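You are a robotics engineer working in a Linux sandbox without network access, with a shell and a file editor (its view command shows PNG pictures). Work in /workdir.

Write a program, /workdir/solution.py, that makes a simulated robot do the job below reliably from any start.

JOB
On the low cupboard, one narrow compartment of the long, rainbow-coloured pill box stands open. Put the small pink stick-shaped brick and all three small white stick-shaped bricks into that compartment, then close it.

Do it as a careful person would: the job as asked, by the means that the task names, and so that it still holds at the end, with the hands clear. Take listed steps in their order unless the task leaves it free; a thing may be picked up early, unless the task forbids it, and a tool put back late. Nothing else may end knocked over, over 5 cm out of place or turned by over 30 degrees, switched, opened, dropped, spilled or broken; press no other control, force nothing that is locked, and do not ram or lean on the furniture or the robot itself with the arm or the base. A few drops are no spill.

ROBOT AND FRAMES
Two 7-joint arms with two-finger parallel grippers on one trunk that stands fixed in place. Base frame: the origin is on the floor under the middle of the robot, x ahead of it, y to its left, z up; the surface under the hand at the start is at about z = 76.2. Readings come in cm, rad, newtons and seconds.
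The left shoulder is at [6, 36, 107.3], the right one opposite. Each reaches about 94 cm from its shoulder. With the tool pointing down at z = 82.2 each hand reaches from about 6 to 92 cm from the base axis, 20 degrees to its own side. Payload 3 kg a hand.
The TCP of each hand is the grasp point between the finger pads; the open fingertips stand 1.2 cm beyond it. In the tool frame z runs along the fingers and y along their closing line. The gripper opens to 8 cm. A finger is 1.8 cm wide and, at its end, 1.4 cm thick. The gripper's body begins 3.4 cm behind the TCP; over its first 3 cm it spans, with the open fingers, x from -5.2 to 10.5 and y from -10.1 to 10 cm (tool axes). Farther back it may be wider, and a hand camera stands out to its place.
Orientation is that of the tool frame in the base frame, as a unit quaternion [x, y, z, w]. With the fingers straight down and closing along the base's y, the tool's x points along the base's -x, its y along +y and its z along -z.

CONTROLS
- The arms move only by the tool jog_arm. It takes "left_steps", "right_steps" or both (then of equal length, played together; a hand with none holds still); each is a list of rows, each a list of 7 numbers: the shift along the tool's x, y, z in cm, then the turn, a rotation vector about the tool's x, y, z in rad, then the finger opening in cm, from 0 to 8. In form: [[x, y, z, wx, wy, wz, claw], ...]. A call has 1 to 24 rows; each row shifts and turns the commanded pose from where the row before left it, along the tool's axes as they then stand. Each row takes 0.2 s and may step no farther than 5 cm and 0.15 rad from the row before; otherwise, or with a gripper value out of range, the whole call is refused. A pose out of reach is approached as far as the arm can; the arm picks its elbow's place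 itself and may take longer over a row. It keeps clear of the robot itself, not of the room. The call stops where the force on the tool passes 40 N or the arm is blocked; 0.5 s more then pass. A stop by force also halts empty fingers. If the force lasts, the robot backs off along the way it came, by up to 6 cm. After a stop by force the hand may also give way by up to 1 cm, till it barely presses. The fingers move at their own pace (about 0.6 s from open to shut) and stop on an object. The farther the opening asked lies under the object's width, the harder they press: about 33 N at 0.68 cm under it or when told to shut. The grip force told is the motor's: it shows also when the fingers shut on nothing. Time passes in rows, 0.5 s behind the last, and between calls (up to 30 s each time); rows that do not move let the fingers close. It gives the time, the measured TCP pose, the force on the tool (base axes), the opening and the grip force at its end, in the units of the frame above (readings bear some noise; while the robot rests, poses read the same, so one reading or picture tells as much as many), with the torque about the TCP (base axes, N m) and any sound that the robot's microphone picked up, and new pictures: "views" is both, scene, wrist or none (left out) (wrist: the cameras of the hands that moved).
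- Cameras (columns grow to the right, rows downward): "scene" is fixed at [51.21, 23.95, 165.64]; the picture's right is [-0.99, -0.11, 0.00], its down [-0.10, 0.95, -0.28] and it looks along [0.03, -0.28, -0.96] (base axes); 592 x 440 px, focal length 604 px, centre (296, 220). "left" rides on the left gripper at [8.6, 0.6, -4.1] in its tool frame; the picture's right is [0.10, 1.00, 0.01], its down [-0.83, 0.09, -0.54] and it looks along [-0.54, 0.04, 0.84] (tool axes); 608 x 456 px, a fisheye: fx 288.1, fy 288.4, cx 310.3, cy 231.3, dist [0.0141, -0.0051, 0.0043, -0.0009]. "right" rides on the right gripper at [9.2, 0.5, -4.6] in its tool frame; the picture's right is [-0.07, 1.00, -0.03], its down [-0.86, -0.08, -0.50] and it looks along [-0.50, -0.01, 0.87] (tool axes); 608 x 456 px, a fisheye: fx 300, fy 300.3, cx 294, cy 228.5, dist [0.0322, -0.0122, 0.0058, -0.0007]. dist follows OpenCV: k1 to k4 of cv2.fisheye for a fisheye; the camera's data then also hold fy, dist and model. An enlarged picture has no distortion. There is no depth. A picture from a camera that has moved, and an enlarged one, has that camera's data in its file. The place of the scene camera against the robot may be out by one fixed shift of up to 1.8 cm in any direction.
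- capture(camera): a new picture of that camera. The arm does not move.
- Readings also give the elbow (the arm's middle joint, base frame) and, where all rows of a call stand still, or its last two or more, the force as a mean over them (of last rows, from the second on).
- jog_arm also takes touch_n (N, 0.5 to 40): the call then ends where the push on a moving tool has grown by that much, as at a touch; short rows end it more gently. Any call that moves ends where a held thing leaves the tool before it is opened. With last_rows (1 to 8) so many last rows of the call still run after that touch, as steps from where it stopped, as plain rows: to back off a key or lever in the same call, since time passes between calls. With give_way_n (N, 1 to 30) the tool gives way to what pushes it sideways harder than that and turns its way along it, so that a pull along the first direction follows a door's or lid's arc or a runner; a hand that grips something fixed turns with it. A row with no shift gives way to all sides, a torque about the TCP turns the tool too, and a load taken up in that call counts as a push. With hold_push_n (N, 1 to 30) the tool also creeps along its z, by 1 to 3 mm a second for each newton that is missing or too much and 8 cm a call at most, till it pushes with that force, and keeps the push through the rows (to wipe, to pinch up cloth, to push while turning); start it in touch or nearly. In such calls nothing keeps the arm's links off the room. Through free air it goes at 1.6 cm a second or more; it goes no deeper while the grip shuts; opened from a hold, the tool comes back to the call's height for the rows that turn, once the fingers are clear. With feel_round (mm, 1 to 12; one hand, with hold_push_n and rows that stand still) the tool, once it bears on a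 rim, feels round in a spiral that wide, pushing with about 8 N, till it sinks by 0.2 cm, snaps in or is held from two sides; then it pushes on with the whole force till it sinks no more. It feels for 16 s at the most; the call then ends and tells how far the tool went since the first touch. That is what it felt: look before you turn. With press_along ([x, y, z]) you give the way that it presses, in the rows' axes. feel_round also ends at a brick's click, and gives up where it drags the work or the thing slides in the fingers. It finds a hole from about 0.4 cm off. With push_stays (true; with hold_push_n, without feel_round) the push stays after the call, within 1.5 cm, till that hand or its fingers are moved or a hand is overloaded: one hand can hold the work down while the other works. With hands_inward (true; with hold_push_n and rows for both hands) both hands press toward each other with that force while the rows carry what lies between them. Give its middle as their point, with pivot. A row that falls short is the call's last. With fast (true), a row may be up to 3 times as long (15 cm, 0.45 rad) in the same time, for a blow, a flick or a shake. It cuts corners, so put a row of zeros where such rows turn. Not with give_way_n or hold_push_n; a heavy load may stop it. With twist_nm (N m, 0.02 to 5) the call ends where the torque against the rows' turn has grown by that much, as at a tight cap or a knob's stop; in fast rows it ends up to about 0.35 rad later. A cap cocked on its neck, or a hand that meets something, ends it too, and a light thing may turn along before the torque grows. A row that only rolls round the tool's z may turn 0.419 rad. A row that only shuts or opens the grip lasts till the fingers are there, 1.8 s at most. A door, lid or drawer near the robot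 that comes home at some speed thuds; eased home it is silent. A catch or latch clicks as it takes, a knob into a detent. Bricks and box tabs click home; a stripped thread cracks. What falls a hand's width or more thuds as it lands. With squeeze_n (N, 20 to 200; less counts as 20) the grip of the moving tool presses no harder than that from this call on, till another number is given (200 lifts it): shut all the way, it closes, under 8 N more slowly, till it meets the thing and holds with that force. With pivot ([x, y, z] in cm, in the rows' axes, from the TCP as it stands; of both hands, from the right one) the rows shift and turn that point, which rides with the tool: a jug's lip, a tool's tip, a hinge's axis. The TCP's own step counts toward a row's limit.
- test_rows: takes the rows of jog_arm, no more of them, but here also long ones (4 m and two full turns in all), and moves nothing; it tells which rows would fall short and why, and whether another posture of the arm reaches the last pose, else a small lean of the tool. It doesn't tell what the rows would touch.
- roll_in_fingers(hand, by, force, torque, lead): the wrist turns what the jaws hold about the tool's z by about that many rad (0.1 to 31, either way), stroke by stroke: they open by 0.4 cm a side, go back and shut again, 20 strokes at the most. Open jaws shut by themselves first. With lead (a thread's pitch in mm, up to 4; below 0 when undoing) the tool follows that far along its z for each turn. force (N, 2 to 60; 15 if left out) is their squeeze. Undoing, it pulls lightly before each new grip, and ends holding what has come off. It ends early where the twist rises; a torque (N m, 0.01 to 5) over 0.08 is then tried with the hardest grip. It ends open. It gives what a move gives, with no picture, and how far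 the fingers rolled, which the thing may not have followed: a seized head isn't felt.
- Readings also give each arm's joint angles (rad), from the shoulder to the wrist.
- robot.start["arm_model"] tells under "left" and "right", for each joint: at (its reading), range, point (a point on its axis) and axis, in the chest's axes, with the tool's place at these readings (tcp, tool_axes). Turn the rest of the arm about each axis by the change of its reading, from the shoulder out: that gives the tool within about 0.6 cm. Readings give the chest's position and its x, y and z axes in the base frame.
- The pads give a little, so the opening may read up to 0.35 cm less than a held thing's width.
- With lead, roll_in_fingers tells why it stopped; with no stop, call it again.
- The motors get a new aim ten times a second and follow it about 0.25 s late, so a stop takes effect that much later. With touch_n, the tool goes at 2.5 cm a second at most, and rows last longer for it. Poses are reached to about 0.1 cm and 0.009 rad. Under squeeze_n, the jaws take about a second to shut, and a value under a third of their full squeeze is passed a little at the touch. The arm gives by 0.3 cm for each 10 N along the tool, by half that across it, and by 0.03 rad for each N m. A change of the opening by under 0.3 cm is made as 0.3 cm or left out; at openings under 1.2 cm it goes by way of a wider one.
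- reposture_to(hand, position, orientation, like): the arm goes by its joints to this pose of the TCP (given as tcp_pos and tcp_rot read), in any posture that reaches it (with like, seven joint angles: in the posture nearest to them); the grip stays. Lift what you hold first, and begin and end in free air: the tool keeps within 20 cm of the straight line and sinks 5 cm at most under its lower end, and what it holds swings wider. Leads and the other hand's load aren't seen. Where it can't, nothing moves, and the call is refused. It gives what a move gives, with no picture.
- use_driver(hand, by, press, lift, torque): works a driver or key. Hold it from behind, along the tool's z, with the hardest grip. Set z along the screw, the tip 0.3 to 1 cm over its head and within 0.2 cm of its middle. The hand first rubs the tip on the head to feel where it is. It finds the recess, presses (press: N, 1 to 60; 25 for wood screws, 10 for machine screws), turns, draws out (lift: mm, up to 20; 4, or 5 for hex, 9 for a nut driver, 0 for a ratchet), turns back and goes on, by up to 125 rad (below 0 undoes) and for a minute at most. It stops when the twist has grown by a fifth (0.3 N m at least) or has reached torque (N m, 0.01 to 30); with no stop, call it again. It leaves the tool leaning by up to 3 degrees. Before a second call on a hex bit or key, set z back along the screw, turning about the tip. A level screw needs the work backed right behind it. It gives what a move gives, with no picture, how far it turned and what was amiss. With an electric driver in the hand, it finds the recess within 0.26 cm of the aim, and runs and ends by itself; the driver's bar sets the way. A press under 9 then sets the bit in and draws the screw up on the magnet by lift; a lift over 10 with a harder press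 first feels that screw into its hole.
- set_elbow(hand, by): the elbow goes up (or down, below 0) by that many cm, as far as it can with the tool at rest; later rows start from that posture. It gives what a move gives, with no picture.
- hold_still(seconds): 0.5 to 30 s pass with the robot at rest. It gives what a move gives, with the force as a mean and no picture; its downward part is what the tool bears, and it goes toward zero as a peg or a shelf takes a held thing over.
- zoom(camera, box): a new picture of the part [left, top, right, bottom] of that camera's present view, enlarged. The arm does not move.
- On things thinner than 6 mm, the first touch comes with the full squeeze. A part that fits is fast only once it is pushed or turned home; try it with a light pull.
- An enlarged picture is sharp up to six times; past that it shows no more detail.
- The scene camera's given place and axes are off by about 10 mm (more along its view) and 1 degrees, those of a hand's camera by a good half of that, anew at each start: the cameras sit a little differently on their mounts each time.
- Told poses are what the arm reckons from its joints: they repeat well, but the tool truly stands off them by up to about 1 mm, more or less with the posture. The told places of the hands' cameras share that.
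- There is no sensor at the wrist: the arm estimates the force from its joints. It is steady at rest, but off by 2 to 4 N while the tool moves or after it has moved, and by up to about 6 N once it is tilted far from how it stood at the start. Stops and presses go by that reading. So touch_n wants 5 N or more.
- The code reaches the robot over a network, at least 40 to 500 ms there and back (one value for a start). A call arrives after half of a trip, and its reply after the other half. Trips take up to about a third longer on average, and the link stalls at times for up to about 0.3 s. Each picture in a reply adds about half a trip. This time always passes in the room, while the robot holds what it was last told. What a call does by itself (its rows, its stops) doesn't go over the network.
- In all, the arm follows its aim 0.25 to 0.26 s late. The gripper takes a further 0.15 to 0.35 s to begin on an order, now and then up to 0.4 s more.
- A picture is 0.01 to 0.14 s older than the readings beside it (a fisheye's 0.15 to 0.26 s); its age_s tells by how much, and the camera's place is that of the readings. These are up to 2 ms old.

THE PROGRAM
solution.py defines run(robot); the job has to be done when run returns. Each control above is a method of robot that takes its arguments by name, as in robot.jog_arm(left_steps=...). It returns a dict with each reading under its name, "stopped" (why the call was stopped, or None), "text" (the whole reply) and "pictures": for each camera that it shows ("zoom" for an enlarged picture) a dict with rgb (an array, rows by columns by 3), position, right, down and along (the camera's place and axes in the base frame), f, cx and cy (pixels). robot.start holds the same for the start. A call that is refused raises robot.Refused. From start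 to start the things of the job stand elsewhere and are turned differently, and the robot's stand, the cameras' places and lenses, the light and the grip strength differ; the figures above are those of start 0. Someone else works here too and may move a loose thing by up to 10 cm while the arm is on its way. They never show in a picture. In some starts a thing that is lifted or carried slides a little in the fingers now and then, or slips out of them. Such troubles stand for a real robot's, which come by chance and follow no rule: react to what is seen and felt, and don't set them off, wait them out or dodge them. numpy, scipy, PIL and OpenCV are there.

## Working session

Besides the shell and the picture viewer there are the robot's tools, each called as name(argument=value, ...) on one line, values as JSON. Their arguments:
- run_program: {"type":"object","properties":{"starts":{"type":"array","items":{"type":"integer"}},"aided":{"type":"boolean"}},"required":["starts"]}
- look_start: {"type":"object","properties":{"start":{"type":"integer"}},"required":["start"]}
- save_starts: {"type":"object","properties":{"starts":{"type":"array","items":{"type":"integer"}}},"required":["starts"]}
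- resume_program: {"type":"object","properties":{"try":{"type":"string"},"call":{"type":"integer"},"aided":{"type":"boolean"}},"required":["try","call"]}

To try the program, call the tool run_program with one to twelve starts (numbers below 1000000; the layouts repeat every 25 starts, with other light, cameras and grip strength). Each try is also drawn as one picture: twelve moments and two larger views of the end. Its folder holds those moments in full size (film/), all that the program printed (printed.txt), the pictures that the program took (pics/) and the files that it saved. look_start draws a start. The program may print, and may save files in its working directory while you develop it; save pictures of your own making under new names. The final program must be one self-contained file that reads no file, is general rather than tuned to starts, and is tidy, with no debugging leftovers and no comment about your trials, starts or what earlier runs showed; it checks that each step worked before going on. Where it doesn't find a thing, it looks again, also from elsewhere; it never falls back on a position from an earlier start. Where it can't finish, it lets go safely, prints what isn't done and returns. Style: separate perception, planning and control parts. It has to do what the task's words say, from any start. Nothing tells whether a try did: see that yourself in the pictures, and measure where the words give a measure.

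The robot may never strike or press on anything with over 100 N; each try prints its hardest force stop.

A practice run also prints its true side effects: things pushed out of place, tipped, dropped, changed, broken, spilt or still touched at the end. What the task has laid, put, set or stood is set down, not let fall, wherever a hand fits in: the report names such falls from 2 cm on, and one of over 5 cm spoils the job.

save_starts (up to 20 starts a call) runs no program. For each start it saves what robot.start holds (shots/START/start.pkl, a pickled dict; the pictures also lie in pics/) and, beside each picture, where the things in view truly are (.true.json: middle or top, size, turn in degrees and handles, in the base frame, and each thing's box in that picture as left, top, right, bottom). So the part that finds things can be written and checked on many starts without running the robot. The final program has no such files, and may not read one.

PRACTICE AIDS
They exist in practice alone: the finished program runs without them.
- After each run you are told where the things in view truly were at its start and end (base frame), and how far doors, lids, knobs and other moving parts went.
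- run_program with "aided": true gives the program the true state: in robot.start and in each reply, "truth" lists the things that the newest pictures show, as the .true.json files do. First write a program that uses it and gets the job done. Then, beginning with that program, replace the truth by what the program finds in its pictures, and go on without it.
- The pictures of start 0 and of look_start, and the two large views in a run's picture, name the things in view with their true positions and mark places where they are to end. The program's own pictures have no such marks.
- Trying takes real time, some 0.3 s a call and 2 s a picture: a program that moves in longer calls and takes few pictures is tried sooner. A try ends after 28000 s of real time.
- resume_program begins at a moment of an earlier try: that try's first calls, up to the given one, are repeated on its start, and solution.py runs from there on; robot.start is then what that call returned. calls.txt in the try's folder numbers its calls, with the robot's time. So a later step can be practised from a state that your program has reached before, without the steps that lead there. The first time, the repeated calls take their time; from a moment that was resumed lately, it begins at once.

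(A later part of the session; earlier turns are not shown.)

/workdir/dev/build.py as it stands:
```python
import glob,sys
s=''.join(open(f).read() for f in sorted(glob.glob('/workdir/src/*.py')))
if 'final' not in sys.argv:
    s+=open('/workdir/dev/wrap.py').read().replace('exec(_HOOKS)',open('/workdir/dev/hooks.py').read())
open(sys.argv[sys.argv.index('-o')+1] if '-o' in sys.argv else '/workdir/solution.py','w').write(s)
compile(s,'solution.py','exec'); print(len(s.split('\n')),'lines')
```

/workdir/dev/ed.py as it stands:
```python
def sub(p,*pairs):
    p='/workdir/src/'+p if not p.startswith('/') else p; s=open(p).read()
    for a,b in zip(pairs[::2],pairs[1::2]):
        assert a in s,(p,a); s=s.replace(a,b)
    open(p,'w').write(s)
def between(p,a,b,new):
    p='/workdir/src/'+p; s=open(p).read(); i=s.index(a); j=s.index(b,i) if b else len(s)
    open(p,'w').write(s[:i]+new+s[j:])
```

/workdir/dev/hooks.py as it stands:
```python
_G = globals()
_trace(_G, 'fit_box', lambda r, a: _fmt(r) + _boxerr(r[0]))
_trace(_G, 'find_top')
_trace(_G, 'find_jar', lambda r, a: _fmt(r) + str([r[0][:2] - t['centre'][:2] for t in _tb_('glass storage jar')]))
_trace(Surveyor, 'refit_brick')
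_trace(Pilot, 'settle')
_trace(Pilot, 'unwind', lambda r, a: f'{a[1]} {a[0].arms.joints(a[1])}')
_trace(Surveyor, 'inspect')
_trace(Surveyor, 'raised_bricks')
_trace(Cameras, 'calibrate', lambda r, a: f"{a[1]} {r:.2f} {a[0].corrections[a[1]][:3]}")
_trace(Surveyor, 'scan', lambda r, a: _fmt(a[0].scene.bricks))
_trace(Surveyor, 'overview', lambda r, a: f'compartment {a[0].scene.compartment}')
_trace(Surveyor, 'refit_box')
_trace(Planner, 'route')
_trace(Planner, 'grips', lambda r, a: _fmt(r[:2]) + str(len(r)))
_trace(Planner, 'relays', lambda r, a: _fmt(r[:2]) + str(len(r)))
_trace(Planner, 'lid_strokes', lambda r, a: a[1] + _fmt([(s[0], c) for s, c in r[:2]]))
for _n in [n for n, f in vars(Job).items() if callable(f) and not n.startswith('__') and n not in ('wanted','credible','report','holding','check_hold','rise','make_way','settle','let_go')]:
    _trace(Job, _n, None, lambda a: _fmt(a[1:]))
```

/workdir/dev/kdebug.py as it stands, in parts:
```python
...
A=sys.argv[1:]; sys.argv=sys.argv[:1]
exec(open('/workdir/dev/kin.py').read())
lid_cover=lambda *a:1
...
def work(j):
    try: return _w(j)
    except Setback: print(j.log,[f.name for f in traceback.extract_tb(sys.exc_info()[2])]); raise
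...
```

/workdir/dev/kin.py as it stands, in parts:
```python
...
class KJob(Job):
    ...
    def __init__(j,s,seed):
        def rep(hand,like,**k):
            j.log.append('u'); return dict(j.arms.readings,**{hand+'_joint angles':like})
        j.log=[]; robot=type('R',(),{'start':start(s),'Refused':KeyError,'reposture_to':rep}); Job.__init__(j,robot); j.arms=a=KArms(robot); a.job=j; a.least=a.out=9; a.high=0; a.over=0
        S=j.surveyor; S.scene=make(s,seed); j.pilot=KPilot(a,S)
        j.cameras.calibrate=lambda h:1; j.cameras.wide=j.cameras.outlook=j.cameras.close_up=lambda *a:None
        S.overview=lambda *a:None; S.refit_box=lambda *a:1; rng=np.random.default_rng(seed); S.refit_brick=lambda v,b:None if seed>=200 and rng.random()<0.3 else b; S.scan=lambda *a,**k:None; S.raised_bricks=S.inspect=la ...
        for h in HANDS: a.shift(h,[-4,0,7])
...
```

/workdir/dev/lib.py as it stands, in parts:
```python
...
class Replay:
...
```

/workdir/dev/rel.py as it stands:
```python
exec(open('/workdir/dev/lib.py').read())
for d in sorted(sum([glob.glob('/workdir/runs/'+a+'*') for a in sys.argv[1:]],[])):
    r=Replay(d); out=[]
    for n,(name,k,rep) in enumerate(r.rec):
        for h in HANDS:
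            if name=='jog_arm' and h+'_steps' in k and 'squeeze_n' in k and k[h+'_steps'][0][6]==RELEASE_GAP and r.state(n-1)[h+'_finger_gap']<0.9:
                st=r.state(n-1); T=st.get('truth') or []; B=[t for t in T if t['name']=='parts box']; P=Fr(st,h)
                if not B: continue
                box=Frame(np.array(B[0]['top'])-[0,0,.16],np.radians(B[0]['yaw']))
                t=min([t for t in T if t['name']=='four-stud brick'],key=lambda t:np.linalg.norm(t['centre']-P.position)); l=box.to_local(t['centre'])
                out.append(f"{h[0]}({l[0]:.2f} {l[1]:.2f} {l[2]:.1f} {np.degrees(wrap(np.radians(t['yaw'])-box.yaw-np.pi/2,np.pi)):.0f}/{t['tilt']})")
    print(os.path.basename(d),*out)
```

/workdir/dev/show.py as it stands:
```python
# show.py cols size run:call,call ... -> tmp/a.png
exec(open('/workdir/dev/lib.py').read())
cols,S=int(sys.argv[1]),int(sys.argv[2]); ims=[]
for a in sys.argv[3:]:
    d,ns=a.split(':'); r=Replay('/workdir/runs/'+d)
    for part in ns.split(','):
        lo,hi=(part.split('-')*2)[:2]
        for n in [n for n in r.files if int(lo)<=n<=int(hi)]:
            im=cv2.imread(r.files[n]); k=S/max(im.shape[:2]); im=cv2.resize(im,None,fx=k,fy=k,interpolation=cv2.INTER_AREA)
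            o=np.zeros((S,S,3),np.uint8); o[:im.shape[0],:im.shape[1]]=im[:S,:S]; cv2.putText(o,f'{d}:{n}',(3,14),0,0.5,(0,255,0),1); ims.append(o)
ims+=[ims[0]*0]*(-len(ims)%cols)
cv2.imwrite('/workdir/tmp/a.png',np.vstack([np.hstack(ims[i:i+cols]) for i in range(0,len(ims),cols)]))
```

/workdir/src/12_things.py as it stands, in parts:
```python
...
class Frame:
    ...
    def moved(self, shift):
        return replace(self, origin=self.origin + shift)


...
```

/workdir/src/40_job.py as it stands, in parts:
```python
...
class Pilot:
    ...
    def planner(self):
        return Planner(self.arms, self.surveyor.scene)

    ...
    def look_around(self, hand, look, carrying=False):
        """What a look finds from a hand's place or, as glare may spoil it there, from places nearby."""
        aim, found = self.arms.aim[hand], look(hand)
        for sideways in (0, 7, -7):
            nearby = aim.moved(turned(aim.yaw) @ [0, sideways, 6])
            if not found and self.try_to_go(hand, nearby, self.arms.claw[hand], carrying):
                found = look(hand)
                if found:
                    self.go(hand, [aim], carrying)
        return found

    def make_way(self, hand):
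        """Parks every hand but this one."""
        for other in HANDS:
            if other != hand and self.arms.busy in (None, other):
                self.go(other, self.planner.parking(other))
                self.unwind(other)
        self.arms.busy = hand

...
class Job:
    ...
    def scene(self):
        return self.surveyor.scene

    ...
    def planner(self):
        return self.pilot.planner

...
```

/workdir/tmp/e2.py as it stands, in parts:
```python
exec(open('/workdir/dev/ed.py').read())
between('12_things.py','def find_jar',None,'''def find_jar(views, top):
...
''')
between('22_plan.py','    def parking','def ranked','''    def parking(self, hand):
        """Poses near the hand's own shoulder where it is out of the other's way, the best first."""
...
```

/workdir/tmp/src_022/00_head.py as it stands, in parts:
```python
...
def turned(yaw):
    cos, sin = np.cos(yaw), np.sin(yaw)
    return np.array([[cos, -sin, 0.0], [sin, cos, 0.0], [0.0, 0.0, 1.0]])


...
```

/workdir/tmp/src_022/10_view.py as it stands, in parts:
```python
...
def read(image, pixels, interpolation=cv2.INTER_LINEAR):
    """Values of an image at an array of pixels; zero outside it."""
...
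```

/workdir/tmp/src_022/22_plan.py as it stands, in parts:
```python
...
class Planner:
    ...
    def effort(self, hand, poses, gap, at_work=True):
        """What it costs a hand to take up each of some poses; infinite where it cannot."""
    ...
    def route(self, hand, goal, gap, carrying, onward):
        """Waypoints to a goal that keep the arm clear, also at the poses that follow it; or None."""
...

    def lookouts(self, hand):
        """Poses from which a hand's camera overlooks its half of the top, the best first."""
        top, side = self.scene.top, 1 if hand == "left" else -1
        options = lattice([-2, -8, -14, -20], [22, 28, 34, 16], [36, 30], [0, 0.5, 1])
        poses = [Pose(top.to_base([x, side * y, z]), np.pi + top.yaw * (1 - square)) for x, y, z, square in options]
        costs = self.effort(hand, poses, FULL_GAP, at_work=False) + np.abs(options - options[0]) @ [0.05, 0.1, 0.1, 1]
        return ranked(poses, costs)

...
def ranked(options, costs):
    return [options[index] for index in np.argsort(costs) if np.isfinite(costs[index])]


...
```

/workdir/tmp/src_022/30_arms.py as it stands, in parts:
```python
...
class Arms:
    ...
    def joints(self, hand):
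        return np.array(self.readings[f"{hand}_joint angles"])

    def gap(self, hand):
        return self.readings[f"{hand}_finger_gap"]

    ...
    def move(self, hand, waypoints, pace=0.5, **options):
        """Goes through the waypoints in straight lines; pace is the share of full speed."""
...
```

```bash
cd /workdir && sed -i 's/S.refit_box=lambda \*a:1; rng=np.random.default_rng(seed);/rng=np.random.default_rng(seed); S.refit_box=S.lid_looks_shut=lambda *a:seed<200 or rng.random()<0.4; S.find_box=lambda *a:(S.scene.box,None);/' dev/kin.py && sed -n 40,75p dev/kin.py && (python dev/kin.py 200 201 0 1 2 3 4 5 6 7 8 9 > tmp/k0.txt 2>&1 &) ; python dev/kin.py 200 201 10 11 12 13 14 15 16 17 18 19 > tmp/k1.txt 2>&1; sleep 20; grep -v "not where it was" tmp/k0.txt tmp/k1.txt | cut -c1-200
```

```text
class KJob(Job):
    MOST_ROUNDS=12
    def __init__(j,s,seed):
        def rep(hand,like,**k):
            j.log.append('u'); return dict(j.arms.readings,**{hand+'_joint angles':like})
        j.log=[]; robot=type('R',(),{'start':start(s),'Refused':KeyError,'reposture_to':rep}); Job.__init__(j,robot); j.arms=a=KArms(robot); a.job=j; a.least=a.out=9; a.high=0; a.over=0
        S=j.surveyor; S.scene=make(s,seed); j.pilot=KPilot(a,S)
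        j.cameras.calibrate=lambda h:1; j.cameras.wide=j.cameras.outlook=j.cameras.close_up=lambda *a:None
        S.overview=lambda *a:None; rng=np.random.default_rng(seed); S.refit_box=S.lid_looks_shut=lambda *a:seed<200 or rng.random()<0.4; S.find_box=lambda *a:(S.scene.box,None); S.refit_brick=lambda v,b:None if seed>=200 and rng.random()<0.3 else b; S.scan=lambda *a,**k:None; S.raised_bricks=S.inspect=lambda *a:[]
        for h in HANDS: a.shift(h,[-4,0,7])
    def aim(j):
        g,v=Job.aim(j); j.width=0.58 if abs(g.skew)<0.6 else 2.7
        j.log.append(f"{g.hand[0]}{np.degrees(g.pose.lean):.0f}/{np.degrees(g.skew):.0f}{'' if g.direct else 'R'}"); return g,v
if __name__=='__main__' and len(sys.argv)>2:
  lid_cover=lambda *a:1
  for seed in range(int(sys.argv[1]),int(sys.argv[2])):
    for s in map(int,sys.argv[3:]) if sys.argv[3:] else sorted(SC):
        t=time.time(); j=KJob(s,seed); o=io.StringIO()
        try:
            with contextlib.redirect_stdout(o): j.carry_out()
        except Exception: o.write(traceback.format_exc()[-300:])
        L=[l for l in o.getvalue().replace('Looking again:','').split('\n') if 'where it was' not in l]
        print(seed,s,'OK ' if j.shut and len(j.stowed)==4 else 'BAD',' '.join(j.log),f'cl{j.arms.least:.1f} hi{j.arms.high:.0f} ed{j.arms.out:.0f} {time.time()-t:.0f}s',len(L)-1 or '',*dict.fromkeys(L),flush=True)
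tmp/k0.txt:200 0 OK  r0/0 r0/20 l-14/20 u r0/0 cl0.9 hi10 ed6 18s  
tmp/k0.txt:200 1 OK  l0/0 u r0/0 u l-7/20 u u l28/80R u u l0/0 cl0.8 hi10 ed8 19s 1  the left hand stopped short: out of reach 
tmp/k0.txt:200 2 OK  l0/0 u l-7/0 u u r0/-20 u r-14/-20 u cl0.8 hi10 ed3 16s  
tmp/k0.txt:200 3 OK  l0/0 l-7/-30 l0/-20 l7/70R l0/0 u cl1.2 hi10 ed5 17s  
tmp/k0.txt:200 4 OK  l0/0 r-7/0 u u l0/20 l-7/20 u cl1.2 hi10 ed7 11s  
tmp/k0.txt:200 5 OK  r0/0 r0/0 u r0/20 r0/0 cl1.2 hi10 ed2 10s  
tmp/k0.txt:200 6 OK  r0/0 l0/0 l-21/10 u u l-7/90R l0/10 cl1.2 hi10 ed6 18s 1  the lid is not shut 
tmp/k0.txt:200 7 OK  r0/0 u l0/0 r0/20 u l0/90R l0/0 u cl1.2 hi10 ed5 17s  
tmp/k0.txt:200 8 OK  l0/0 u l0/0 u l0/20 l-7/80R l0/0 u cl1.2 hi10 ed5 18s  
tmp/k0.txt:200 9 OK  l0/0 r0/0 r0/-20 u r-21/-70R u u r0/0 u cl1.2 hi10 ed6 21s  
tmp/k1.txt:200 10 OK  l0/0 u l0/-20 u r14/0 r42/-10 u cl0.7 hi10 ed3 18s  
tmp/k1.txt:200 11 OK  r0/0 r0/0 r0/20 u r-21/-20 u cl0.6 hi10 ed6 18s  
tmp/k1.txt:200 12 OK  r0/0 r0/30 l7/10 r-7/-80R r0/0 cl1.0 hi10 ed8 19s  
tmp/k1.txt:200 13 OK  r0/0 u r0/0 r0/-20 u r21/80R r0/0 cl0.7 hi10 ed8 29s 1  the lid is not shut 
tmp/k1.txt:200 14 OK  r0/0 r0/0 r0/20 u r0/90R r0/0 cl1.3 hi10 ed7 16s 1  the lid is not shut 
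tmp/k1.txt:200 15 OK  l0/0 u l0/-20 u u r-7/-10 r-21/90R r0/0 cl1.2 hi10 ed9 18s  
tmp/k1.txt:200 16 OK  l0/0 l0/0 l0/20 u u r21/20 u cl1.0 hi10 ed7 19s  
tmp/k1.txt:200 17 OK  r0/0 u u u r0/-10 u u u l7/90R u r0/0 l42/-10R u r0/0 u cl0.6 hi10 ed7 34s  
tmp/k1.txt:200 18 OK  r0/0 r0/0 r0/-20 r0/90R r0/0 cl1.2 hi10 ed4 15s  
tmp/k1.txt:200 19 BAD r0/0 u r0/0 u r0/20 l0/10 u u cl1.5 hi10 ed4 14s 1  there is no clear path for the left hand 
```

```bash
cd /workdir && cat > tmp/e1.py <<'E'
exec(open('/workdir/dev/ed.py').read())
between('40_job.py','        aim, found = self.arms.aim[hand], look(hand)','    def make_way(','''        aim, found = self.arms.aim[hand], look(hand)
        for nearby in self.planner.side_views(hand):
            way = None if found else self.planner.route(hand, nearby, self.arms.gap(hand), carrying, ())
            if way:
                self.arms.move(hand, way)
                found = look(hand)
                self.arms.move(hand, [*reversed(way), aim])
        return found

''')
sub('22_plan.py','''    def lookouts(self, hand):''','''    def side_views(self, hand):
        """Poses a little above and beside a hand's present one, the best first."""
        aim = self.arms.aim[hand]
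        poses = [aim.moved(turned(aim.yaw) @ [0, sideways, 6]) for sideways in (0, 7, -7)]
        return ranked(poses, self.effort(hand, poses, self.arms.gap(hand), at_work=False))

    def lookouts(self, hand):''')
E
python tmp/e1.py; (python dev/kin.py 200 202 0 1 2 3 4 5 6 7 8 9 > tmp/k0.txt 2>&1 &) ; python dev/kin.py 200 202 10 11 12 13 14 15 16 17 18 19 > tmp/k1.txt 2>&1; sleep 5; cat tmp/k0.txt tmp/k1.txt | wc -l; grep -h -E "BAD|stopped|path|Error" tmp/k0.txt tmp/k1.txt | cut -c1-200
```

```text
40
200 1 OK  l0/0 u r0/0 u l-7/20 u u l28/80R u u l0/0 cl0.8 hi10 ed8 20s 1  the left hand stopped short: out of reach 
200 19 BAD r0/0 u r0/0 u r0/20 l0/10 u u cl1.5 hi10 ed4 13s 1  there is no clear path for the left hand 
```

```bash
cd /workdir && cat dev/kdebug.py; cat > tmp/g.py <<'E'
import sys; args=sys.argv[1:]; sys.argv=sys.argv[:1]
exec(open('/workdir/dev/kin.py').read())
j=KJob(int(args[1]),int(args[0]))
try:
    for _ in range(12):
        try:
            if not j.work(): break
        except Setback as e:
            if 'where it was' not in str(e): raise
except Setback:
    print(''.join(l for l in traceback.format_exc().split('\n') if 'File' in l).replace('File "/workdir/src/',''))
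    print(j.arms.aim, j.arms.joints('left'), j.scene.box, j.scene.jar, j.scene.top, j.grip)
E
python tmp/g.py 200 1; python tmp/g.py 200 19
```

```text
import sys
A=sys.argv[1:]; sys.argv=sys.argv[:1]
exec(open('/workdir/dev/kin.py').read())
lid_cover=lambda *a:1
def P(p): return f"({p.position} {np.degrees(p.yaw):.0f} {np.degrees(p.lean):.0f})"
_r=Planner.route
def route(s,hand,goal,gap,carrying,onward):
    w=_r(s,hand,goal,gap,carrying,onward)
    if not w:
        m=s.arms.models[hand]; q=s.arms.joints(hand)
        print('  no route',traceback.extract_stack()[-4].name,hand,P(s.arms.aim[hand]),'->',P(goal),carrying,'q',q,'spare',m.follow(q,s.arms.aim[hand].values[None,None])[1][0],'cl',s.clearance(hand,q[None],gap,with_other=True))
    return w
Planner.route=route
_w=Job.work
def work(j):
    try: return _w(j)
    except Setback: print(j.log,[f.name for f in traceback.extract_tb(sys.exc_info()[2])]); raise
Job.work=work
_p=KArms._play
def play(s,hand,poses,**o):
    q0=s.joints(hand); a=s.aim[hand]; l=s.least; s.least=9; r=_p(s,hand,poses,**o)
    if not r or s.least<0.15:
        q,sp=s.models[hand].follow(q0,np.array([[p.values for p in poses]])); c,rad=s.models[hand].shape(q[0],s.gap(hand)); sc=s.job.scene
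        D={k:f(c)-rad for k,f in dict(tall=sc.tall_distance,lid=sc.lid_distance,low=lambda c:np.where(np.arange(len(rad))<8,9,sc.low_distance(c))).items()}
        print('  PLAY',r,[f.name for f in traceback.extract_stack()[-5:-1]],P(a),'->',P(poses[-1]),len(poses),q0,q[0,-1],'spare',sp[0][:8],{k:(round(float(v.min()),1),int(v.min(0).argmin())) for k,v in D.items()})
    s.least=min(l,s.least); return r
KArms._play=play
j=KJob(int(A[1]),int(A[0])); sc=j.scene
print('top',sc.top,'box',sc.top.to_local(sc.box.origin),np.degrees(sc.box.yaw-sc.top.yaw),'jar',sc.top.to_local(sc.jar)); print([(sc.top.to_local(b.frame.origin)[:2],round(np.degrees(b.frame.yaw-sc.top.yaw))) for b in sc.bricks])
j.carry_out(); print(j.log,j.report())
  File "/workdir/tmp/g.py", line 7, in <module>  40_job.py", line 130, in work  40_job.py", line 182, in survey  40_job.py", line 28, in go  40_job.py", line 20, in try_to_go  30_arms.py", line 80, in move
{'left': Pose(position=array([ 51.1 ,  22.68, 111.28]), yaw=4.049163864626845, lean=0.0), 'right': Pose(position=array([ 33.57, -40.88, 120.28]), yaw=np.float64(2.9670597283903604), lean=np.float64(0.0))} [-2.38  0.29  2.7   2.25 -0.13  1.16  1.3 ] Frame(origin=array([70.14,  6.85, 75.28]), yaw=np.float64(2.505753295736222), scale=np.float64(1.0000001329890504)) [ 87.   -22.6   75.28] Frame(origin=array([69.67, 10.71, 75.28]), yaw=np.float64(0.9075712110370514), scale=1.0) None
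  File "/workdir/tmp/g.py", line 7, in <module>  40_job.py", line 134, in work  40_job.py", line 232, in stow  40_job.py", line 328, in put_in  40_job.py", line 31, in go
{'left': Pose(position=array([65.29, -7.09, 79.82]), yaw=1.519694483924383, lean=0.0), 'right': Pose(position=array([ 24.01, -57.44, 119.89]), yaw=2.2689280275926285, lean=0.0)} [ 0.42  0.95  0.28  1.36 -0.3   0.87 -0.84] Frame(origin=array([ 63.89, -18.76,  74.89]), yaw=np.float64(5.531543750139737), scale=np.float64(0.9999999524161047)) [ 80.45 -34.96  74.89] Frame(origin=array([66.65,  0.84, 74.89]), yaw=np.float64(0.6632251157578453), scale=1.0) Grip(hand='left', pose=Pose(position=array([65.29, -7.09, 76.12]), yaw=np.float64(1.519694483924383), lean=np.float64(0.0)), gap=np.float64(1.9634525897369515), skew=0.0, direct=True, brick=Brick(colour='white', frame=Frame(origin=array([65.29, -7.09, 74.89]), yaw=1.6942274091238159, scale=1.0), score=1.0))
```

```bash
cd /workdir && python dev/kdebug.py 200 19 | cut -c1-260; python dev/kdebug.py 200 1 | cut -c1-330
```

```text
top Frame(origin=array([66.65,  0.84, 74.89]), yaw=np.float64(0.6632251157578453), scale=1.0) box [-14.25 -13.75   0.  ] 278.9341110749749 jar [-11.17 -36.71   0.  ]
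[(array([-4.98,  1.54]), 133), (array([-0.8 , -8.88]), 3), (array([-12.37,   8.31]), 71), (array([-5.95, -5.42]), 59)]
['r0/0'] ['work', 'work', 'stow', 'take', 'aim', 'aim']
Looking again: a white brick is not where it was seen
['r0/0', 'u', 'r0/0'] ['work', 'work', 'stow', 'take', 'aim', 'aim']
Looking again: a white brick is not where it was seen
['r0/0', 'u', 'r0/0', 'u', 'r0/20'] ['work', 'work', 'stow', 'take', 'aim', 'aim']
Looking again: a white brick is not where it was seen
['r0/0', 'u', 'r0/0', 'u', 'r0/20'] ['work', 'work', 'stow', 'take', 'aim', 'aim']
Looking again: a white brick is not where it was seen
['r0/0', 'u', 'r0/0', 'u', 'r0/20', 'l0/10'] ['work', 'work', 'stow', 'put_in', 'go']
Looking again: there is no clear path for the left hand
['r0/0', 'u', 'r0/0', 'u', 'r0/20', 'l0/10', 'u', 'u'] Not done: a white brick is not in the compartment; the lid is not shut.
top Frame(origin=array([69.67, 10.71, 75.28]), yaw=np.float64(0.9075712110370514), scale=1.0) box [-2.75 -2.75  0.  ] 91.56908834668195 jar [-15.58 -34.17  -0.  ]
[(array([ -8.78, -17.39]), -10), (array([-2.03, 12.07]), 50), (array([  3.82, -17.42]), 25), (array([-10.04,   1.94]), 89)]
['l0/0'] ['work', 'work', 'stow', 'take', 'aim', 'aim']
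Looking again: a white brick is not where it was seen
['l0/0', 'u', 'r0/0'] ['work', 'work', 'stow', 'take', 'aim', 'aim']
Looking again: a white brick is not where it was seen
['l0/0', 'u', 'r0/0', 'u', 'l-7/20'] ['work', 'work', 'stow', 'take', 'aim', 'aim']
Looking again: a white brick is not where it was seen
  PLAY False ['survey', 'go', 'try_to_go', 'move'] ([85.75  3.   80.48] -33 28) -> ([ 51.1   22.68 111.28] 232 0) 76 [ 0.06  1.36  0.63  0.88 -0.75  0.59 -3.09] [-2.38  0.29  2.7   2.25 -0.13  1.16  1.3 ] spare [0.29 0.33 0.35 0.36 0.37 0.36 0.35 0.33] {'tall': (5.5, 34), 'lid': (10.3, 57), 'low': (6.6, 43)}
['l0/0', 'u', 'r0/0', 'u', 'l-7/20'] ['work', 'work', 'survey', 'go', 'try_to_go', 'move']
Looking again: the left hand stopped short: out of reach
['l0/0', 'u', 'r0/0', 'u', 'l-7/20', 'u'] ['work', 'work', 'stow', 'take', 'aim', 'aim']
Looking again: a white brick is not where it was seen
['l0/0', 'u', 'r0/0', 'u', 'l-7/20', 'u', 'u', 'l28/80R', 'u', 'u', 'l0/0'] The four bricks are in the compartment and its lid is shut.
```

```bash
cd /workdir && python dev/build.py && python - <<'E'
s=open('solution.py').read()
a='''        aim, found = self.arms.aim[hand], look(hand)
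        for nearby in self.planner.side_views(hand):'''
b='''        aim, found = self.arms.aim[hand], None
        self.n = getattr(self, "n", -1) + 1
        for nearby in self.planner.side_views(hand)[self.n % 3:] + self.planner.side_views(hand):'''
assert a in s; open('solution.py','w').write(s.replace(a,b))
E
```

```text
1941 lines
```

run_program(starts=[710,786], aided=true)

```text
start 710: the program ran to its end; ended at 344 s after 179 calls; force stops 1, the hardest at 40 N; side effects: none; picture: runs/023_start710/film.png
truly, at the start (base frame, cm): four-stud brick middle [68.0, -26.0, 77.2], turned -40.0 degrees; parts box top [56.5, 8.0, 77.0], turned 58.0 degrees; four-stud brick middle [65.6, 24.9, 77.2], turned 149.0 degrees; four-stud brick middle [39.6, -20.1, 77.2], turned -76.0 degrees; four-stud brick middle [46.8, 9.6, 77.2], turned 92.0 degrees; flip middle [53.6, 9.8, 81.0], turned to 125.0 degrees (shut 0.0, open 125.0); lid middle [53.2, -25.6, 93.6], turned -105.0 degrees; glass storage jar middle [53.2, -25.6, 85.1], turned -105.0 degrees; square brick middle [68.5, -14.4, 77.6], turned 87.0 degrees; square brick middle [66.1, 35.5, 77.6], turned 82.0 degrees; wide brick middle [65.8, 39.3, 77.6], turned 85.0 degrees; three-stud brick middle [71.3, -14.5, 77.6], turned 82.0 degrees; wide brick middle [66.3, 31.6, 77.6], turned 106.0 degrees; square brick middle [68.4, 35.3, 77.6], turned 81.0 degrees; sorting tray middle [68.6, 35.5, 78.0], turned 92.0 degrees; wide brick middle [68.5, 39.2, 77.6], turned 96.0 degrees
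truly, at the end (base frame, cm): parts box top [56.7, 7.8, 77.0], turned 58.0 degrees; four-stud brick middle [57.2, 8.2, 77.6], turned -32.0 degrees; four-stud brick middle [56.7, 7.4, 78.8], turned 149.0 degrees; flip middle [56.7, 7.8, 79.3], turned to -0.0 degrees (shut 0.0, open 125.0); lid middle [53.2, -25.6, 93.6], turned -105.0 degrees
truly, parts that move: flip turns from 0 (shut) to 125 (open) degrees: 125 at the start, -0 to 125 on the way, -0 at the end; flip turns from 0 (shut) to 125 (open) degrees: 125 at the start, 125 to 125 on the way, 125 at the end; flip turns from 0 (shut) to 125 (open) degrees: -0 at the start, -0 to -0 on the way, -0 at the end; flip turns from 0 (shut) to 125 (open) degrees: -0 at the start, -0 to -0 on the way, -0 at the end; flip turns from 0 (shut) to 125 (open) degrees: -0 at the start, -0 to -0 on the way, -0 at the end; flip turns from 0 (shut) to 125 (open) degrees: -0 at the start, -0 to -0 on the way, -0 at the end; flip turns from 0 (shut) to 125 (open) degrees: -0 at the start, -0 to -0 on the way, -0 at the end; flip turns from 0 (shut) to 125 (open) degrees: -0 at the start, -0 to -0 on the way, -0 at the end
Looking again: a white brick is not where it was seen
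The four bricks are in the compartment and its lid is shut.

start 786: the program ran to its end; ended at 291 s after 148 calls; force stops 0; side effects: none; picture: runs/023_start786/film.png
truly, at the start (base frame, cm): four-stud brick middle [67.0, -24.1, 76.9], turned -163.0 degrees; parts box top [71.6, -5.6, 76.8], turned -25.0 degrees; four-stud brick middle [60.6, 2.4, 76.9], turned -156.0 degrees; four-stud brick middle [81.8, -19.7, 76.9], turned -56.0 degrees; four-stud brick middle [61.1, -8.5, 76.9], turned 129.0 degrees; flip middle [73.0, -2.5, 80.7], turned to 125.0 degrees (shut 0.0, open 125.0); square brick middle [61.4, 23.8, 77.3], turned 119.0 degrees; wide brick middle [63.8, 20.8, 77.3], turned 142.0 degrees; wide brick middle [58.9, 26.7, 77.3], turned 121.0 degrees; square brick middle [63.3, 25.0, 77.3], turned 117.0 degrees; sorting tray middle [63.4, 25.2, 77.7], turned 129.0 degrees; kitchen scale middle [47.9, 7.7, 77.5], turned -40.0 degrees; three-stud brick middle [65.8, 22.4, 77.3], turned 115.0 degrees; wide brick middle [61.1, 28.2, 77.3], turned 132.0 degrees; square brick middle [65.3, 26.8, 77.3], turned 115.0 degrees; wide brick middle [67.6, 23.9, 77.3], turned 135.0 degrees
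truly, at the end (base frame, cm): four-stud brick middle [70.8, -5.3, 77.3], turned -115.0 degrees; parts box top [71.6, -5.7, 76.8], turned -25.0 degrees; four-stud brick middle [71.6, -5.8, 77.4], turned -115.0 degrees; four-stud brick middle [72.3, -6.2, 77.9], turned 65.0 degrees; flip middle [71.6, -5.8, 79.0], turned to -0.0 degrees (shut 0.0, open 125.0)
truly, parts that move: flip turns from 0 (shut) to 125 (open) degrees: 125 at the start, -0 to 125 on the way, -0 at the end; flip turns from 0 (shut) to 125 (open) degrees: 125 at the start, 125 to 125 on the way, 125 at the end; flip turns from 0 (shut) to 125 (open) degrees: -0 at the start, -0 to -0 on the way, -0 at the end; flip turns from 0 (shut) to 125 (open) degrees: -0 at the start, -0 to -0 on the way, -0 at the end; kitchen scale tare button slides from 0 (shut) to 2 (open) mm: -0 at the start, -0 to -0 on the way, -0 at the end; flip turns from 0 (shut) to 125 (open) degrees: -0 at the start, -0 to -0 on the way, -0 at the end; flip turns from 0 (shut) to 125 (open) degrees: -0 at the start, -0 to -0 on the way, -0 at the end; flip turns from 0 (shut) to 125 (open) degrees: -0 at the start, -0 to -0 on the way, -0 at the end
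Looking again: a pink brick is not where it was seen
The four bricks are in the compartment and its lid is shut.
```

```bash
cd /workdir && cat > tmp/g.py <<'E'
exec(open('/workdir/dev/lib.py').read())
r=Replay('/workdir/runs/023_start710')
for n,(name,k,x) in enumerate(r.rec):
    if isinstance(x,dict) and x.get('stopped') and n>150 or (isinstance(x,dict) and x.get('stopped') and 'touch' not in x['stopped']):
        print(n,name,{a:b for a,b in k.items() if 'steps' not in a},x['stopped'][:150],x['left_contact_force'],x['right_contact_force'],x['left_tcp_pos'],x['right_tcp_pos'])
print([n for n in r.files if n>100])
E
python tmp/g.py; grep -n "settle\|press_lid\|shut_lid" runs/023_start710/log.txt | cut -c1-120; python dev/rel.py 023_start710 | cut -c1-250
```

```text
27 jog_arm {'touch_n': 6.0} stopped in row 12 (left hand): the force on the tool changed by as much as was asked; the commanded pose now lies on the row's line, as far along as t [3.5, -0.7, 1.8] [-0.2, 0.3, 1.0] [65.51, 24.88, 78.11] [30.27, -50.04, 122.13]
37 jog_arm {'touch_n': 6.0} stopped in row 15 (left hand): the force on the tool changed by as much as was asked; the commanded pose now lies on the row's line, as far along as t [1.0, 0.4, 0.4] [0.0, -0.3, 2.2] [56.23, 7.59, 80.65] [30.27, -50.04, 122.13]
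69 jog_arm {'touch_n': 6.0} stopped in row 19 (right hand): the force on the tool changed by as much as was asked; the commanded pose now lies on the row's line, as far along as  [0.7, -1.2, -1.3] [-0.4, 1.1, 3.8] [24.11, 57.47, 121.77] [67.8, -25.77, 78.31]
78 jog_arm {'touch_n': 6.0} stopped in row 18 (right hand): the force on the tool changed by as much as was asked; the commanded pose now lies on the row's line, as far along as  [2.1, -0.8, -3.4] [-1.2, 0.8, 5.0] [24.1, 57.47, 121.77] [56.86, 8.45, 80.84]
89 jog_arm {'touch_n': 6.0} stopped in row 22 (right hand): the force on the tool changed by as much as was asked; the commanded pose now lies on the row's line, as far along as  [1.6, -0.3, -2.6] [0.8, 0.5, 2.5] [24.11, 57.47, 121.77] [46.99, 9.76, 78.2]
99 jog_arm {'touch_n': 6.0} stopped in row 15 (right hand): the force on the tool changed by as much as was asked; the commanded pose now lies on the row's line, as far along as  [1.5, -0.3, 0.7] [-1.3, 0.6, 2.8] [24.11, 57.47, 121.77] [56.26, 7.54, 80.77]
111 jog_arm {'touch_n': 6.0} stopped in row 18 (right hand): the force on the tool changed by as much as was asked; the commanded pose now lies on the row's line, as far along as  [1.7, 0.2, -1.3] [-0.5, 0.9, 2.0] [24.11, 57.47, 121.77] [44.09, -24.33, 78.38]
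113 jog_arm {'squeeze_n': 25} stopped in row 1 (right hand): the force on the tool passed its limit at 40 N (the readings are from after the stop); the commanded pose is now the me [1.0, 1.0, -2.9] [-1.3, 0.8, 3.9] [24.11, 57.48, 121.77] [43.99, -24.29, 78.59]
117 jog_arm {'touch_n': 6.0} stopped in row 14 (right hand): the force on the tool changed by as much as was asked; the commanded pose now lies on the row's line, as far along as  [1.2, -1.0, 0.1] [-0.1, 1.7, 1.9] [24.11, 57.47, 121.77] [46.99, -6.6, 78.6]
125 jog_arm {'touch_n': 6.0} stopped in row 19 (right hand): the force on the tool changed by as much as was asked; the commanded pose now lies on the row's line, as far along as  [-0.1, 0.7, -0.2] [-0.3, 1.7, 3.2] [24.11, 57.47, 121.77] [46.91, -7.05, 78.13]
134 jog_arm {'touch_n': 6.0} stopped in row 16 (right hand): the force on the tool changed by as much as was asked; the commanded pose now lies on the row's line, as far along as  [0.5, -0.4, -2.2] [-0.4, 1.4, 3.2] [24.11, 57.47, 121.77] [56.93, 8.36, 80.67]
171 jog_arm {'touch_n': 6.0} stopped in row 21 (left hand): the force on the tool changed by as much as was asked; the commanded pose now lies on the row's line, as far along as t [2.3, 0.8, -0.2] [0.5, 0.5, 1.4] [57.65, 7.11, 80.65] [30.24, -49.95, 121.96]
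172 jog_arm {'touch_n': 10} stopped in row 10 (left hand): the force on the tool changed by as much as was asked; the commanded pose now lies on the row's line, as far along as t [1.8, 0.9, -1.0] [0.3, 0.4, 1.4] [57.65, 7.1, 80.65] [30.24, -49.95, 121.96]
[108, 123, 131, 149, 150, 151, 152, 153, 154, 155, 156, 157, 158, 159, 164, 175]
40:[27]     settle -0.26 (0.0s)
57:[37]     settle -0.01 (0.0s)
110:[69]     settle 0.02 (0.0s)
125:[78]     settle -0.04 (0.0s)
144:[89]     settle -0.03 (0.0s)
160:[99]     settle 0.03 (0.0s)
180:[111]     settle 0.04 (0.0s)
190:[117]     settle 0.22 (0.0s)
206:[125]     settle -0.01 (0.0s)
221:[134]     settle -0.02 (0.0s)
243:[159]   > shut_lid []
262:[168]    > press_lid [left]
266:[171]     settle -0.02 (0.0s)
023_start710 l(-0.53 -0.10 2.9 0/0) r(0.52 -0.27 2.9 1/0) r(-0.46 -0.40 2.9 0/1) r(0.49 -0.40 2.9 0/0)
```

```bash
cd /workdir && sed -n 168,192p runs/023_start710/log.txt | cut -c1-330; python dev/show.py 3 500 023_start710:108,123,131,164,175; cat > tmp/g.py <<'E'
exec(open('/workdir/dev/lib.py').read())
r=Replay('/workdir/runs/023_start710')
for n in range(108,119):
    name,k,x=r.rec[n]
    if 'right_tcp_pos' in x: print(n,name,{a:b for a,b in k.items() if 'steps' not in a},np.array(k['right_steps'][-1]),x['right_tcp_pos'],x['right_finger_gap'],x['right_grip_force'],x['right_contact_force'])
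    else: print(n,[t for t in x.get('truth',[]) if 'brick' in t['name']][:1])
E
python tmp/g.py
```

```text
[103]     > aim []
[103]      > hover [[white([ 44.32 -24.68  76.87] 107 q0.99 err[0.12 0.02] -0)]]
[103]       grips [G(right P([ 44.13 -24.31  78.34] 297 49) gap2.0 skew=-10 direct=False), G(right P([ 44.2  -24.29  78.34] 287 49) gap1.6 skew=0 direct=False)]7 (0.9s)
[103]       route [P([58.05  6.37 81.89] 328 -7), P([58.05  6.37 99.37] 328 -7), P([ 48.   -20.    99.37] 180 0), P([ 44.13 -15.31  99.37] 297 49), P([ 44.13 -15.31  83.04] 297 49), P([ 44.13 -24.31  82.04] 297 49)] (2.9s)
[104]         jog r 1 [58.07, 6.32, 81.8] F [-1.1, 0.7, 1.5] gap 3.99 t 195.0  
[105]         jog r 24 [51.81, -10.2, 99.31] F [0.5, 1.4, 2.6] gap 3.99 t 200.4  
[106]         jog r 24 [45.71, -17.15, 99.35] F [-1.3, 0.1, 1.6] gap 3.99 t 205.7  
[107]         jog r 19 [44.25, -24.37, 82.08] F [-0.8, 1.4, 1.1] gap 3.99 t 210.1  
[108]      refit_brick white([ 44.18 -24.67  76.87] 106 q0.98 err[-0.02  0.03] -1) (0.1s)
[109]       jog r 1 [44.26, -24.37, 81.97] F [-0.7, 1.4, 1.3] gap 1.99 t 211.7  
[110]        jog r 5 [44.13, -24.36, 79.23] F [-0.5, 0.4, 1.2] gap 1.99 t 213.6  
[111]        jog r 24 [44.09, -24.33, 78.38] F [-0.5, 0.9, 2.0] gap 1.99 t 217.6 stopped in row 18 (right hand): the force on the tool changed by as much as was asked; the commanded pose now lies on the row's line, as far along as the tool got 
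[111]     settle 0.04 (0.0s)
[112]       jog r 2 [44.03, -24.27, 78.53] F [-0.4, 0.3, 1.8] gap 1.99 t 218.6  
[113]       jog r 1 [43.99, -24.29, 78.59] F [-1.3, 0.8, 3.9] gap 0.56 t 219.7 stopped in row 1 (right hand): the force on the tool passed its limit at 40 N (the readings are from after the stop); the commanded pose is now the measured one 
[114]       jog r 3 [43.98, -24.33, 82.0] F [-1.5, 0.7, 1.2] gap 0.56 t 220.9  
[114]    > set_down []
[114]     relays [P([46.92 -6.7  78.38] 270 49), P([44.13 -4.35 78.38] 300 49)]242 (1.5s)
[114]     route [P([ 43.99 -24.29  82.08] 296 49), P([ 43.99 -24.29  82.08] 296 49), P([ 40.96 -24.5   82.08] 283 49), P([46.92 -6.7  82.08] 270 49), P([46.92 -6.7  82.08] 270 49), P([46.92 -6.7  82.08] 270 49)] (0.5s)
[115]       jog r 15 [46.95, -6.71, 82.02] F [-0.7, 1.3, 1.7] gap 0.56 t 226.5  
[116]        jog r 4 [46.94, -6.71, 79.29] F [-0.4, 1.5, 1.5] gap 0.56 t 228.2  
[117]        jog r 24 [46.99, -6.6, 78.6] F [-0.1, 1.7, 1.9] gap 0.56 t 231.6 stopped in row 14 (right hand): the force on the tool changed by as much as was asked; the commanded pose now lies on the row's line, as far along as the tool got 
[117]     settle 0.22 (0.0s)
[118]       jog r 1 [46.91, -6.68, 78.71] F [-0.2, 1.7, 1.3] gap 0.56 t 232.4  
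[119]       jog r 1 [46.91, -6.67, 78.7] F [-0.2, 1.7, 1.3] gap 1.96 t 233.5  
108 [{'name': 'four-stud brick', 'centre': [56.4, 7.4, 78.2], 'size': [2.8, 0.7, 0.6], 'yaw': -44.0, 'tilt': 0, 'foot_top_z': [77.9, 78.5]}]
109 jog_arm {'squeeze_n': 25} [0.   0.   0.   0.   0.   0.   1.96] [44.26, -24.37, 81.97] 1.99 0.0 [-0.7, 1.4, 1.3]
110 jog_arm {'touch_n': 12} [-0.53  0.    0.46  0.    0.    0.    1.96] [44.13, -24.36, 79.23] 1.99 0.1 [-0.5, 0.4, 1.2]
111 jog_arm {'touch_n': 6.0} [-0.05  0.    0.04  0.    0.    0.    1.96] [44.09, -24.33, 78.38] 1.99 0.2 [-0.5, 0.9, 2.0]
112 jog_arm {} [-0.05  0.07 -0.06  0.    0.    0.    1.96] [44.03, -24.27, 78.53] 1.99 0.0 [-0.4, 0.3, 1.8]
113 jog_arm {'squeeze_n': 25} [0. 0. 0. 0. 0. 0. 0.] [43.99, -24.29, 78.59] 0.56 29.1 [-1.3, 0.8, 3.9]
114 jog_arm {} [ 0.88  0.   -0.76  0.    0.    0.    0.  ] [43.98, -24.33, 82.0] 0.56 28.5 [-1.5, 0.7, 1.2]
115 jog_arm {} [-1.16 -0.64 -1.33 -0.02 -0.    0.02  0.  ] [46.95, -6.71, 82.02] 0.56 29.0 [-0.7, 1.3, 1.7]
116 jog_arm {'touch_n': 12} [-0.53  0.    0.46  0.    0.    0.    0.  ] [46.94, -6.71, 79.29] 0.56 29.3 [-0.4, 1.5, 1.5]
117 jog_arm {'touch_n': 6.0} [-0.05  0.    0.04  0.    0.    0.    0.  ] [46.99, -6.6, 78.6] 0.56 28.9 [-0.1, 1.7, 1.9]
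118 jog_arm {} [ 0.11  0.   -0.1   0.    0.    0.    0.  ] [46.91, -6.68, 78.71] 0.56 28.9 [-0.2, 1.7, 1.3]
```

View /workdir/tmp/a.png

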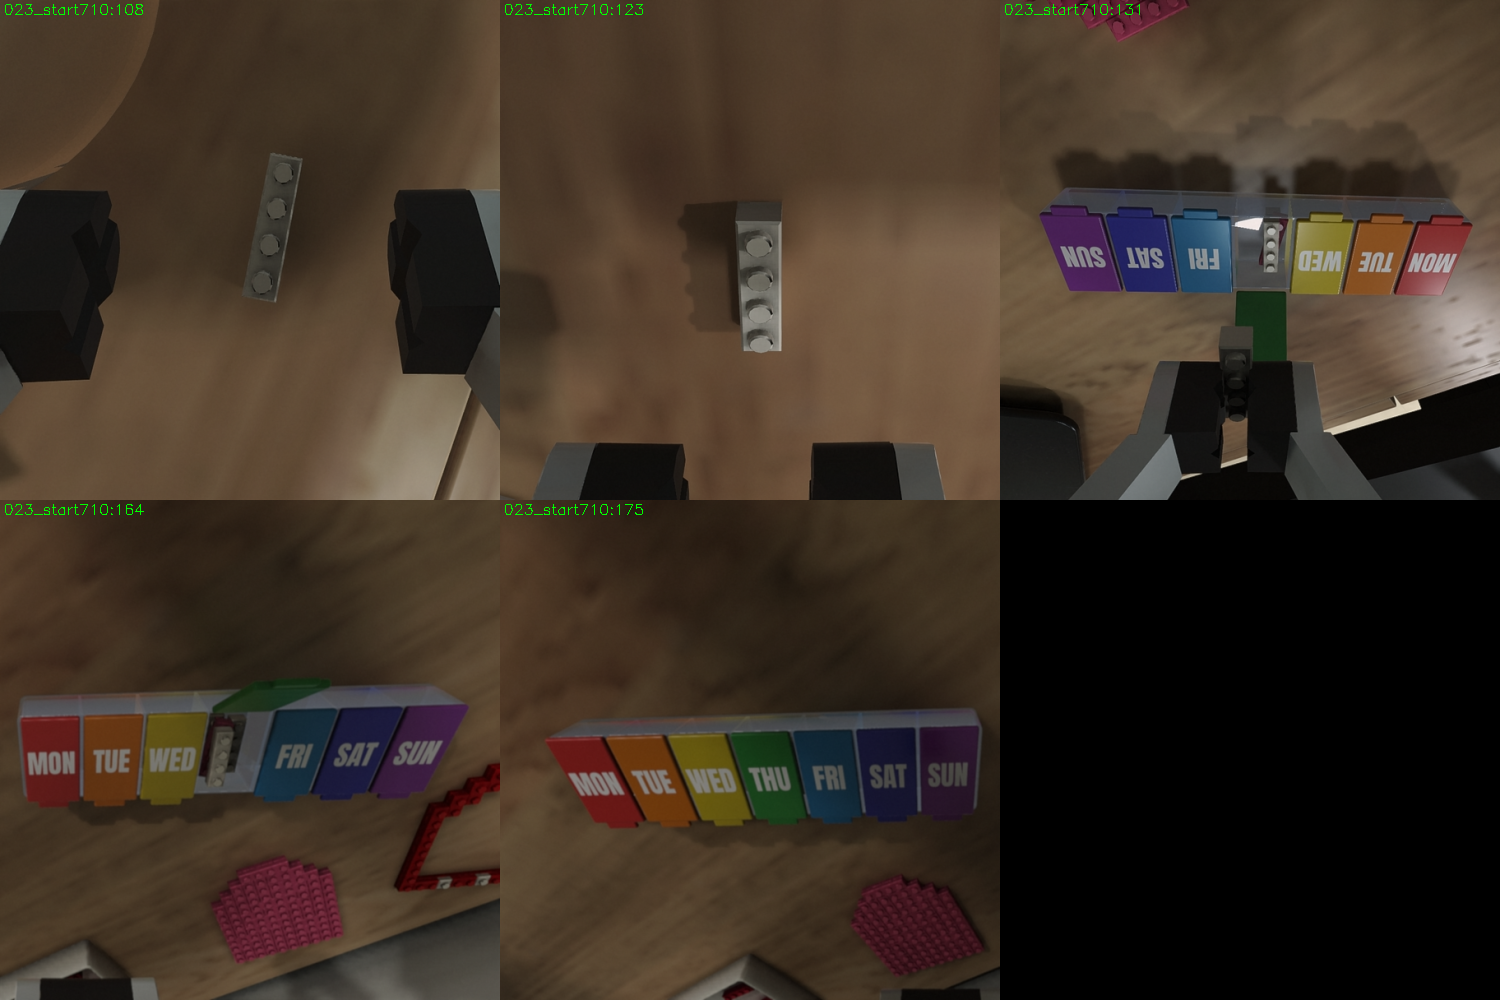

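```bash
cd /workdir && python dev/build.py final && awk 'length>120' solution.py; python - <<'E'
import ast,re
s=open('/workdir/solution.py').read(); t=ast.parse(s)
names=set()
for n in ast.walk(t):
    if isinstance(n,(ast.FunctionDef,ast.ClassDef)): names.add(n.name)
    if isinstance(n,ast.Name) and isinstance(n.ctx,ast.Store): names.add(n.id)
    if isinstance(n,ast.alias): names.add(n.asname or n.name)
    if isinstance(n,ast.arg): names.add(n.arg)
print([n for n in names if len(re.findall(r'\b'+n+r'\b',s))<2])
for f in ast.walk(t):
    if isinstance(f,ast.FunctionDef):
        st={n.id for n in ast.walk(f) if isinstance(n,ast.Name) and isinstance(n.ctx,ast.Store)}|{a.arg for a in f.args.args}
        ld={n.id for n in ast.walk(f) if isinstance(n,ast.Name) and isinstance(n.ctx,ast.Load)}
        u=st-ld-{'_','self','cls'}
        if u: print(f.name,u)
E
sed -n 1,19p solution.py; tail -5 solution.py
```

```text
1848 lines
[]
"""Puts the pink and the three white stick bricks into the pill box's open compartment and shuts it.

Perception calibrates each hand camera on its own finger pads and finds the cupboard top, the jar,
the pill box and the bricks. Planning picks grips and paths that keep the whole arm clear of the
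wall, the jar and the open lid. Control carries them out and checks each step by sight and touch.

Lengths are in cm and angles in rad, in the base frame unless a name or comment says otherwise.
"""

import contextlib
import copy
import itertools
from dataclasses import dataclass, field, replace

import cv2
import numpy as np
from scipy.optimize import least_squares
from scipy.spatial.transform import Rotation


def run(robot):
    job = Job(robot)
    job.carry_out()
    print(job.report())
```

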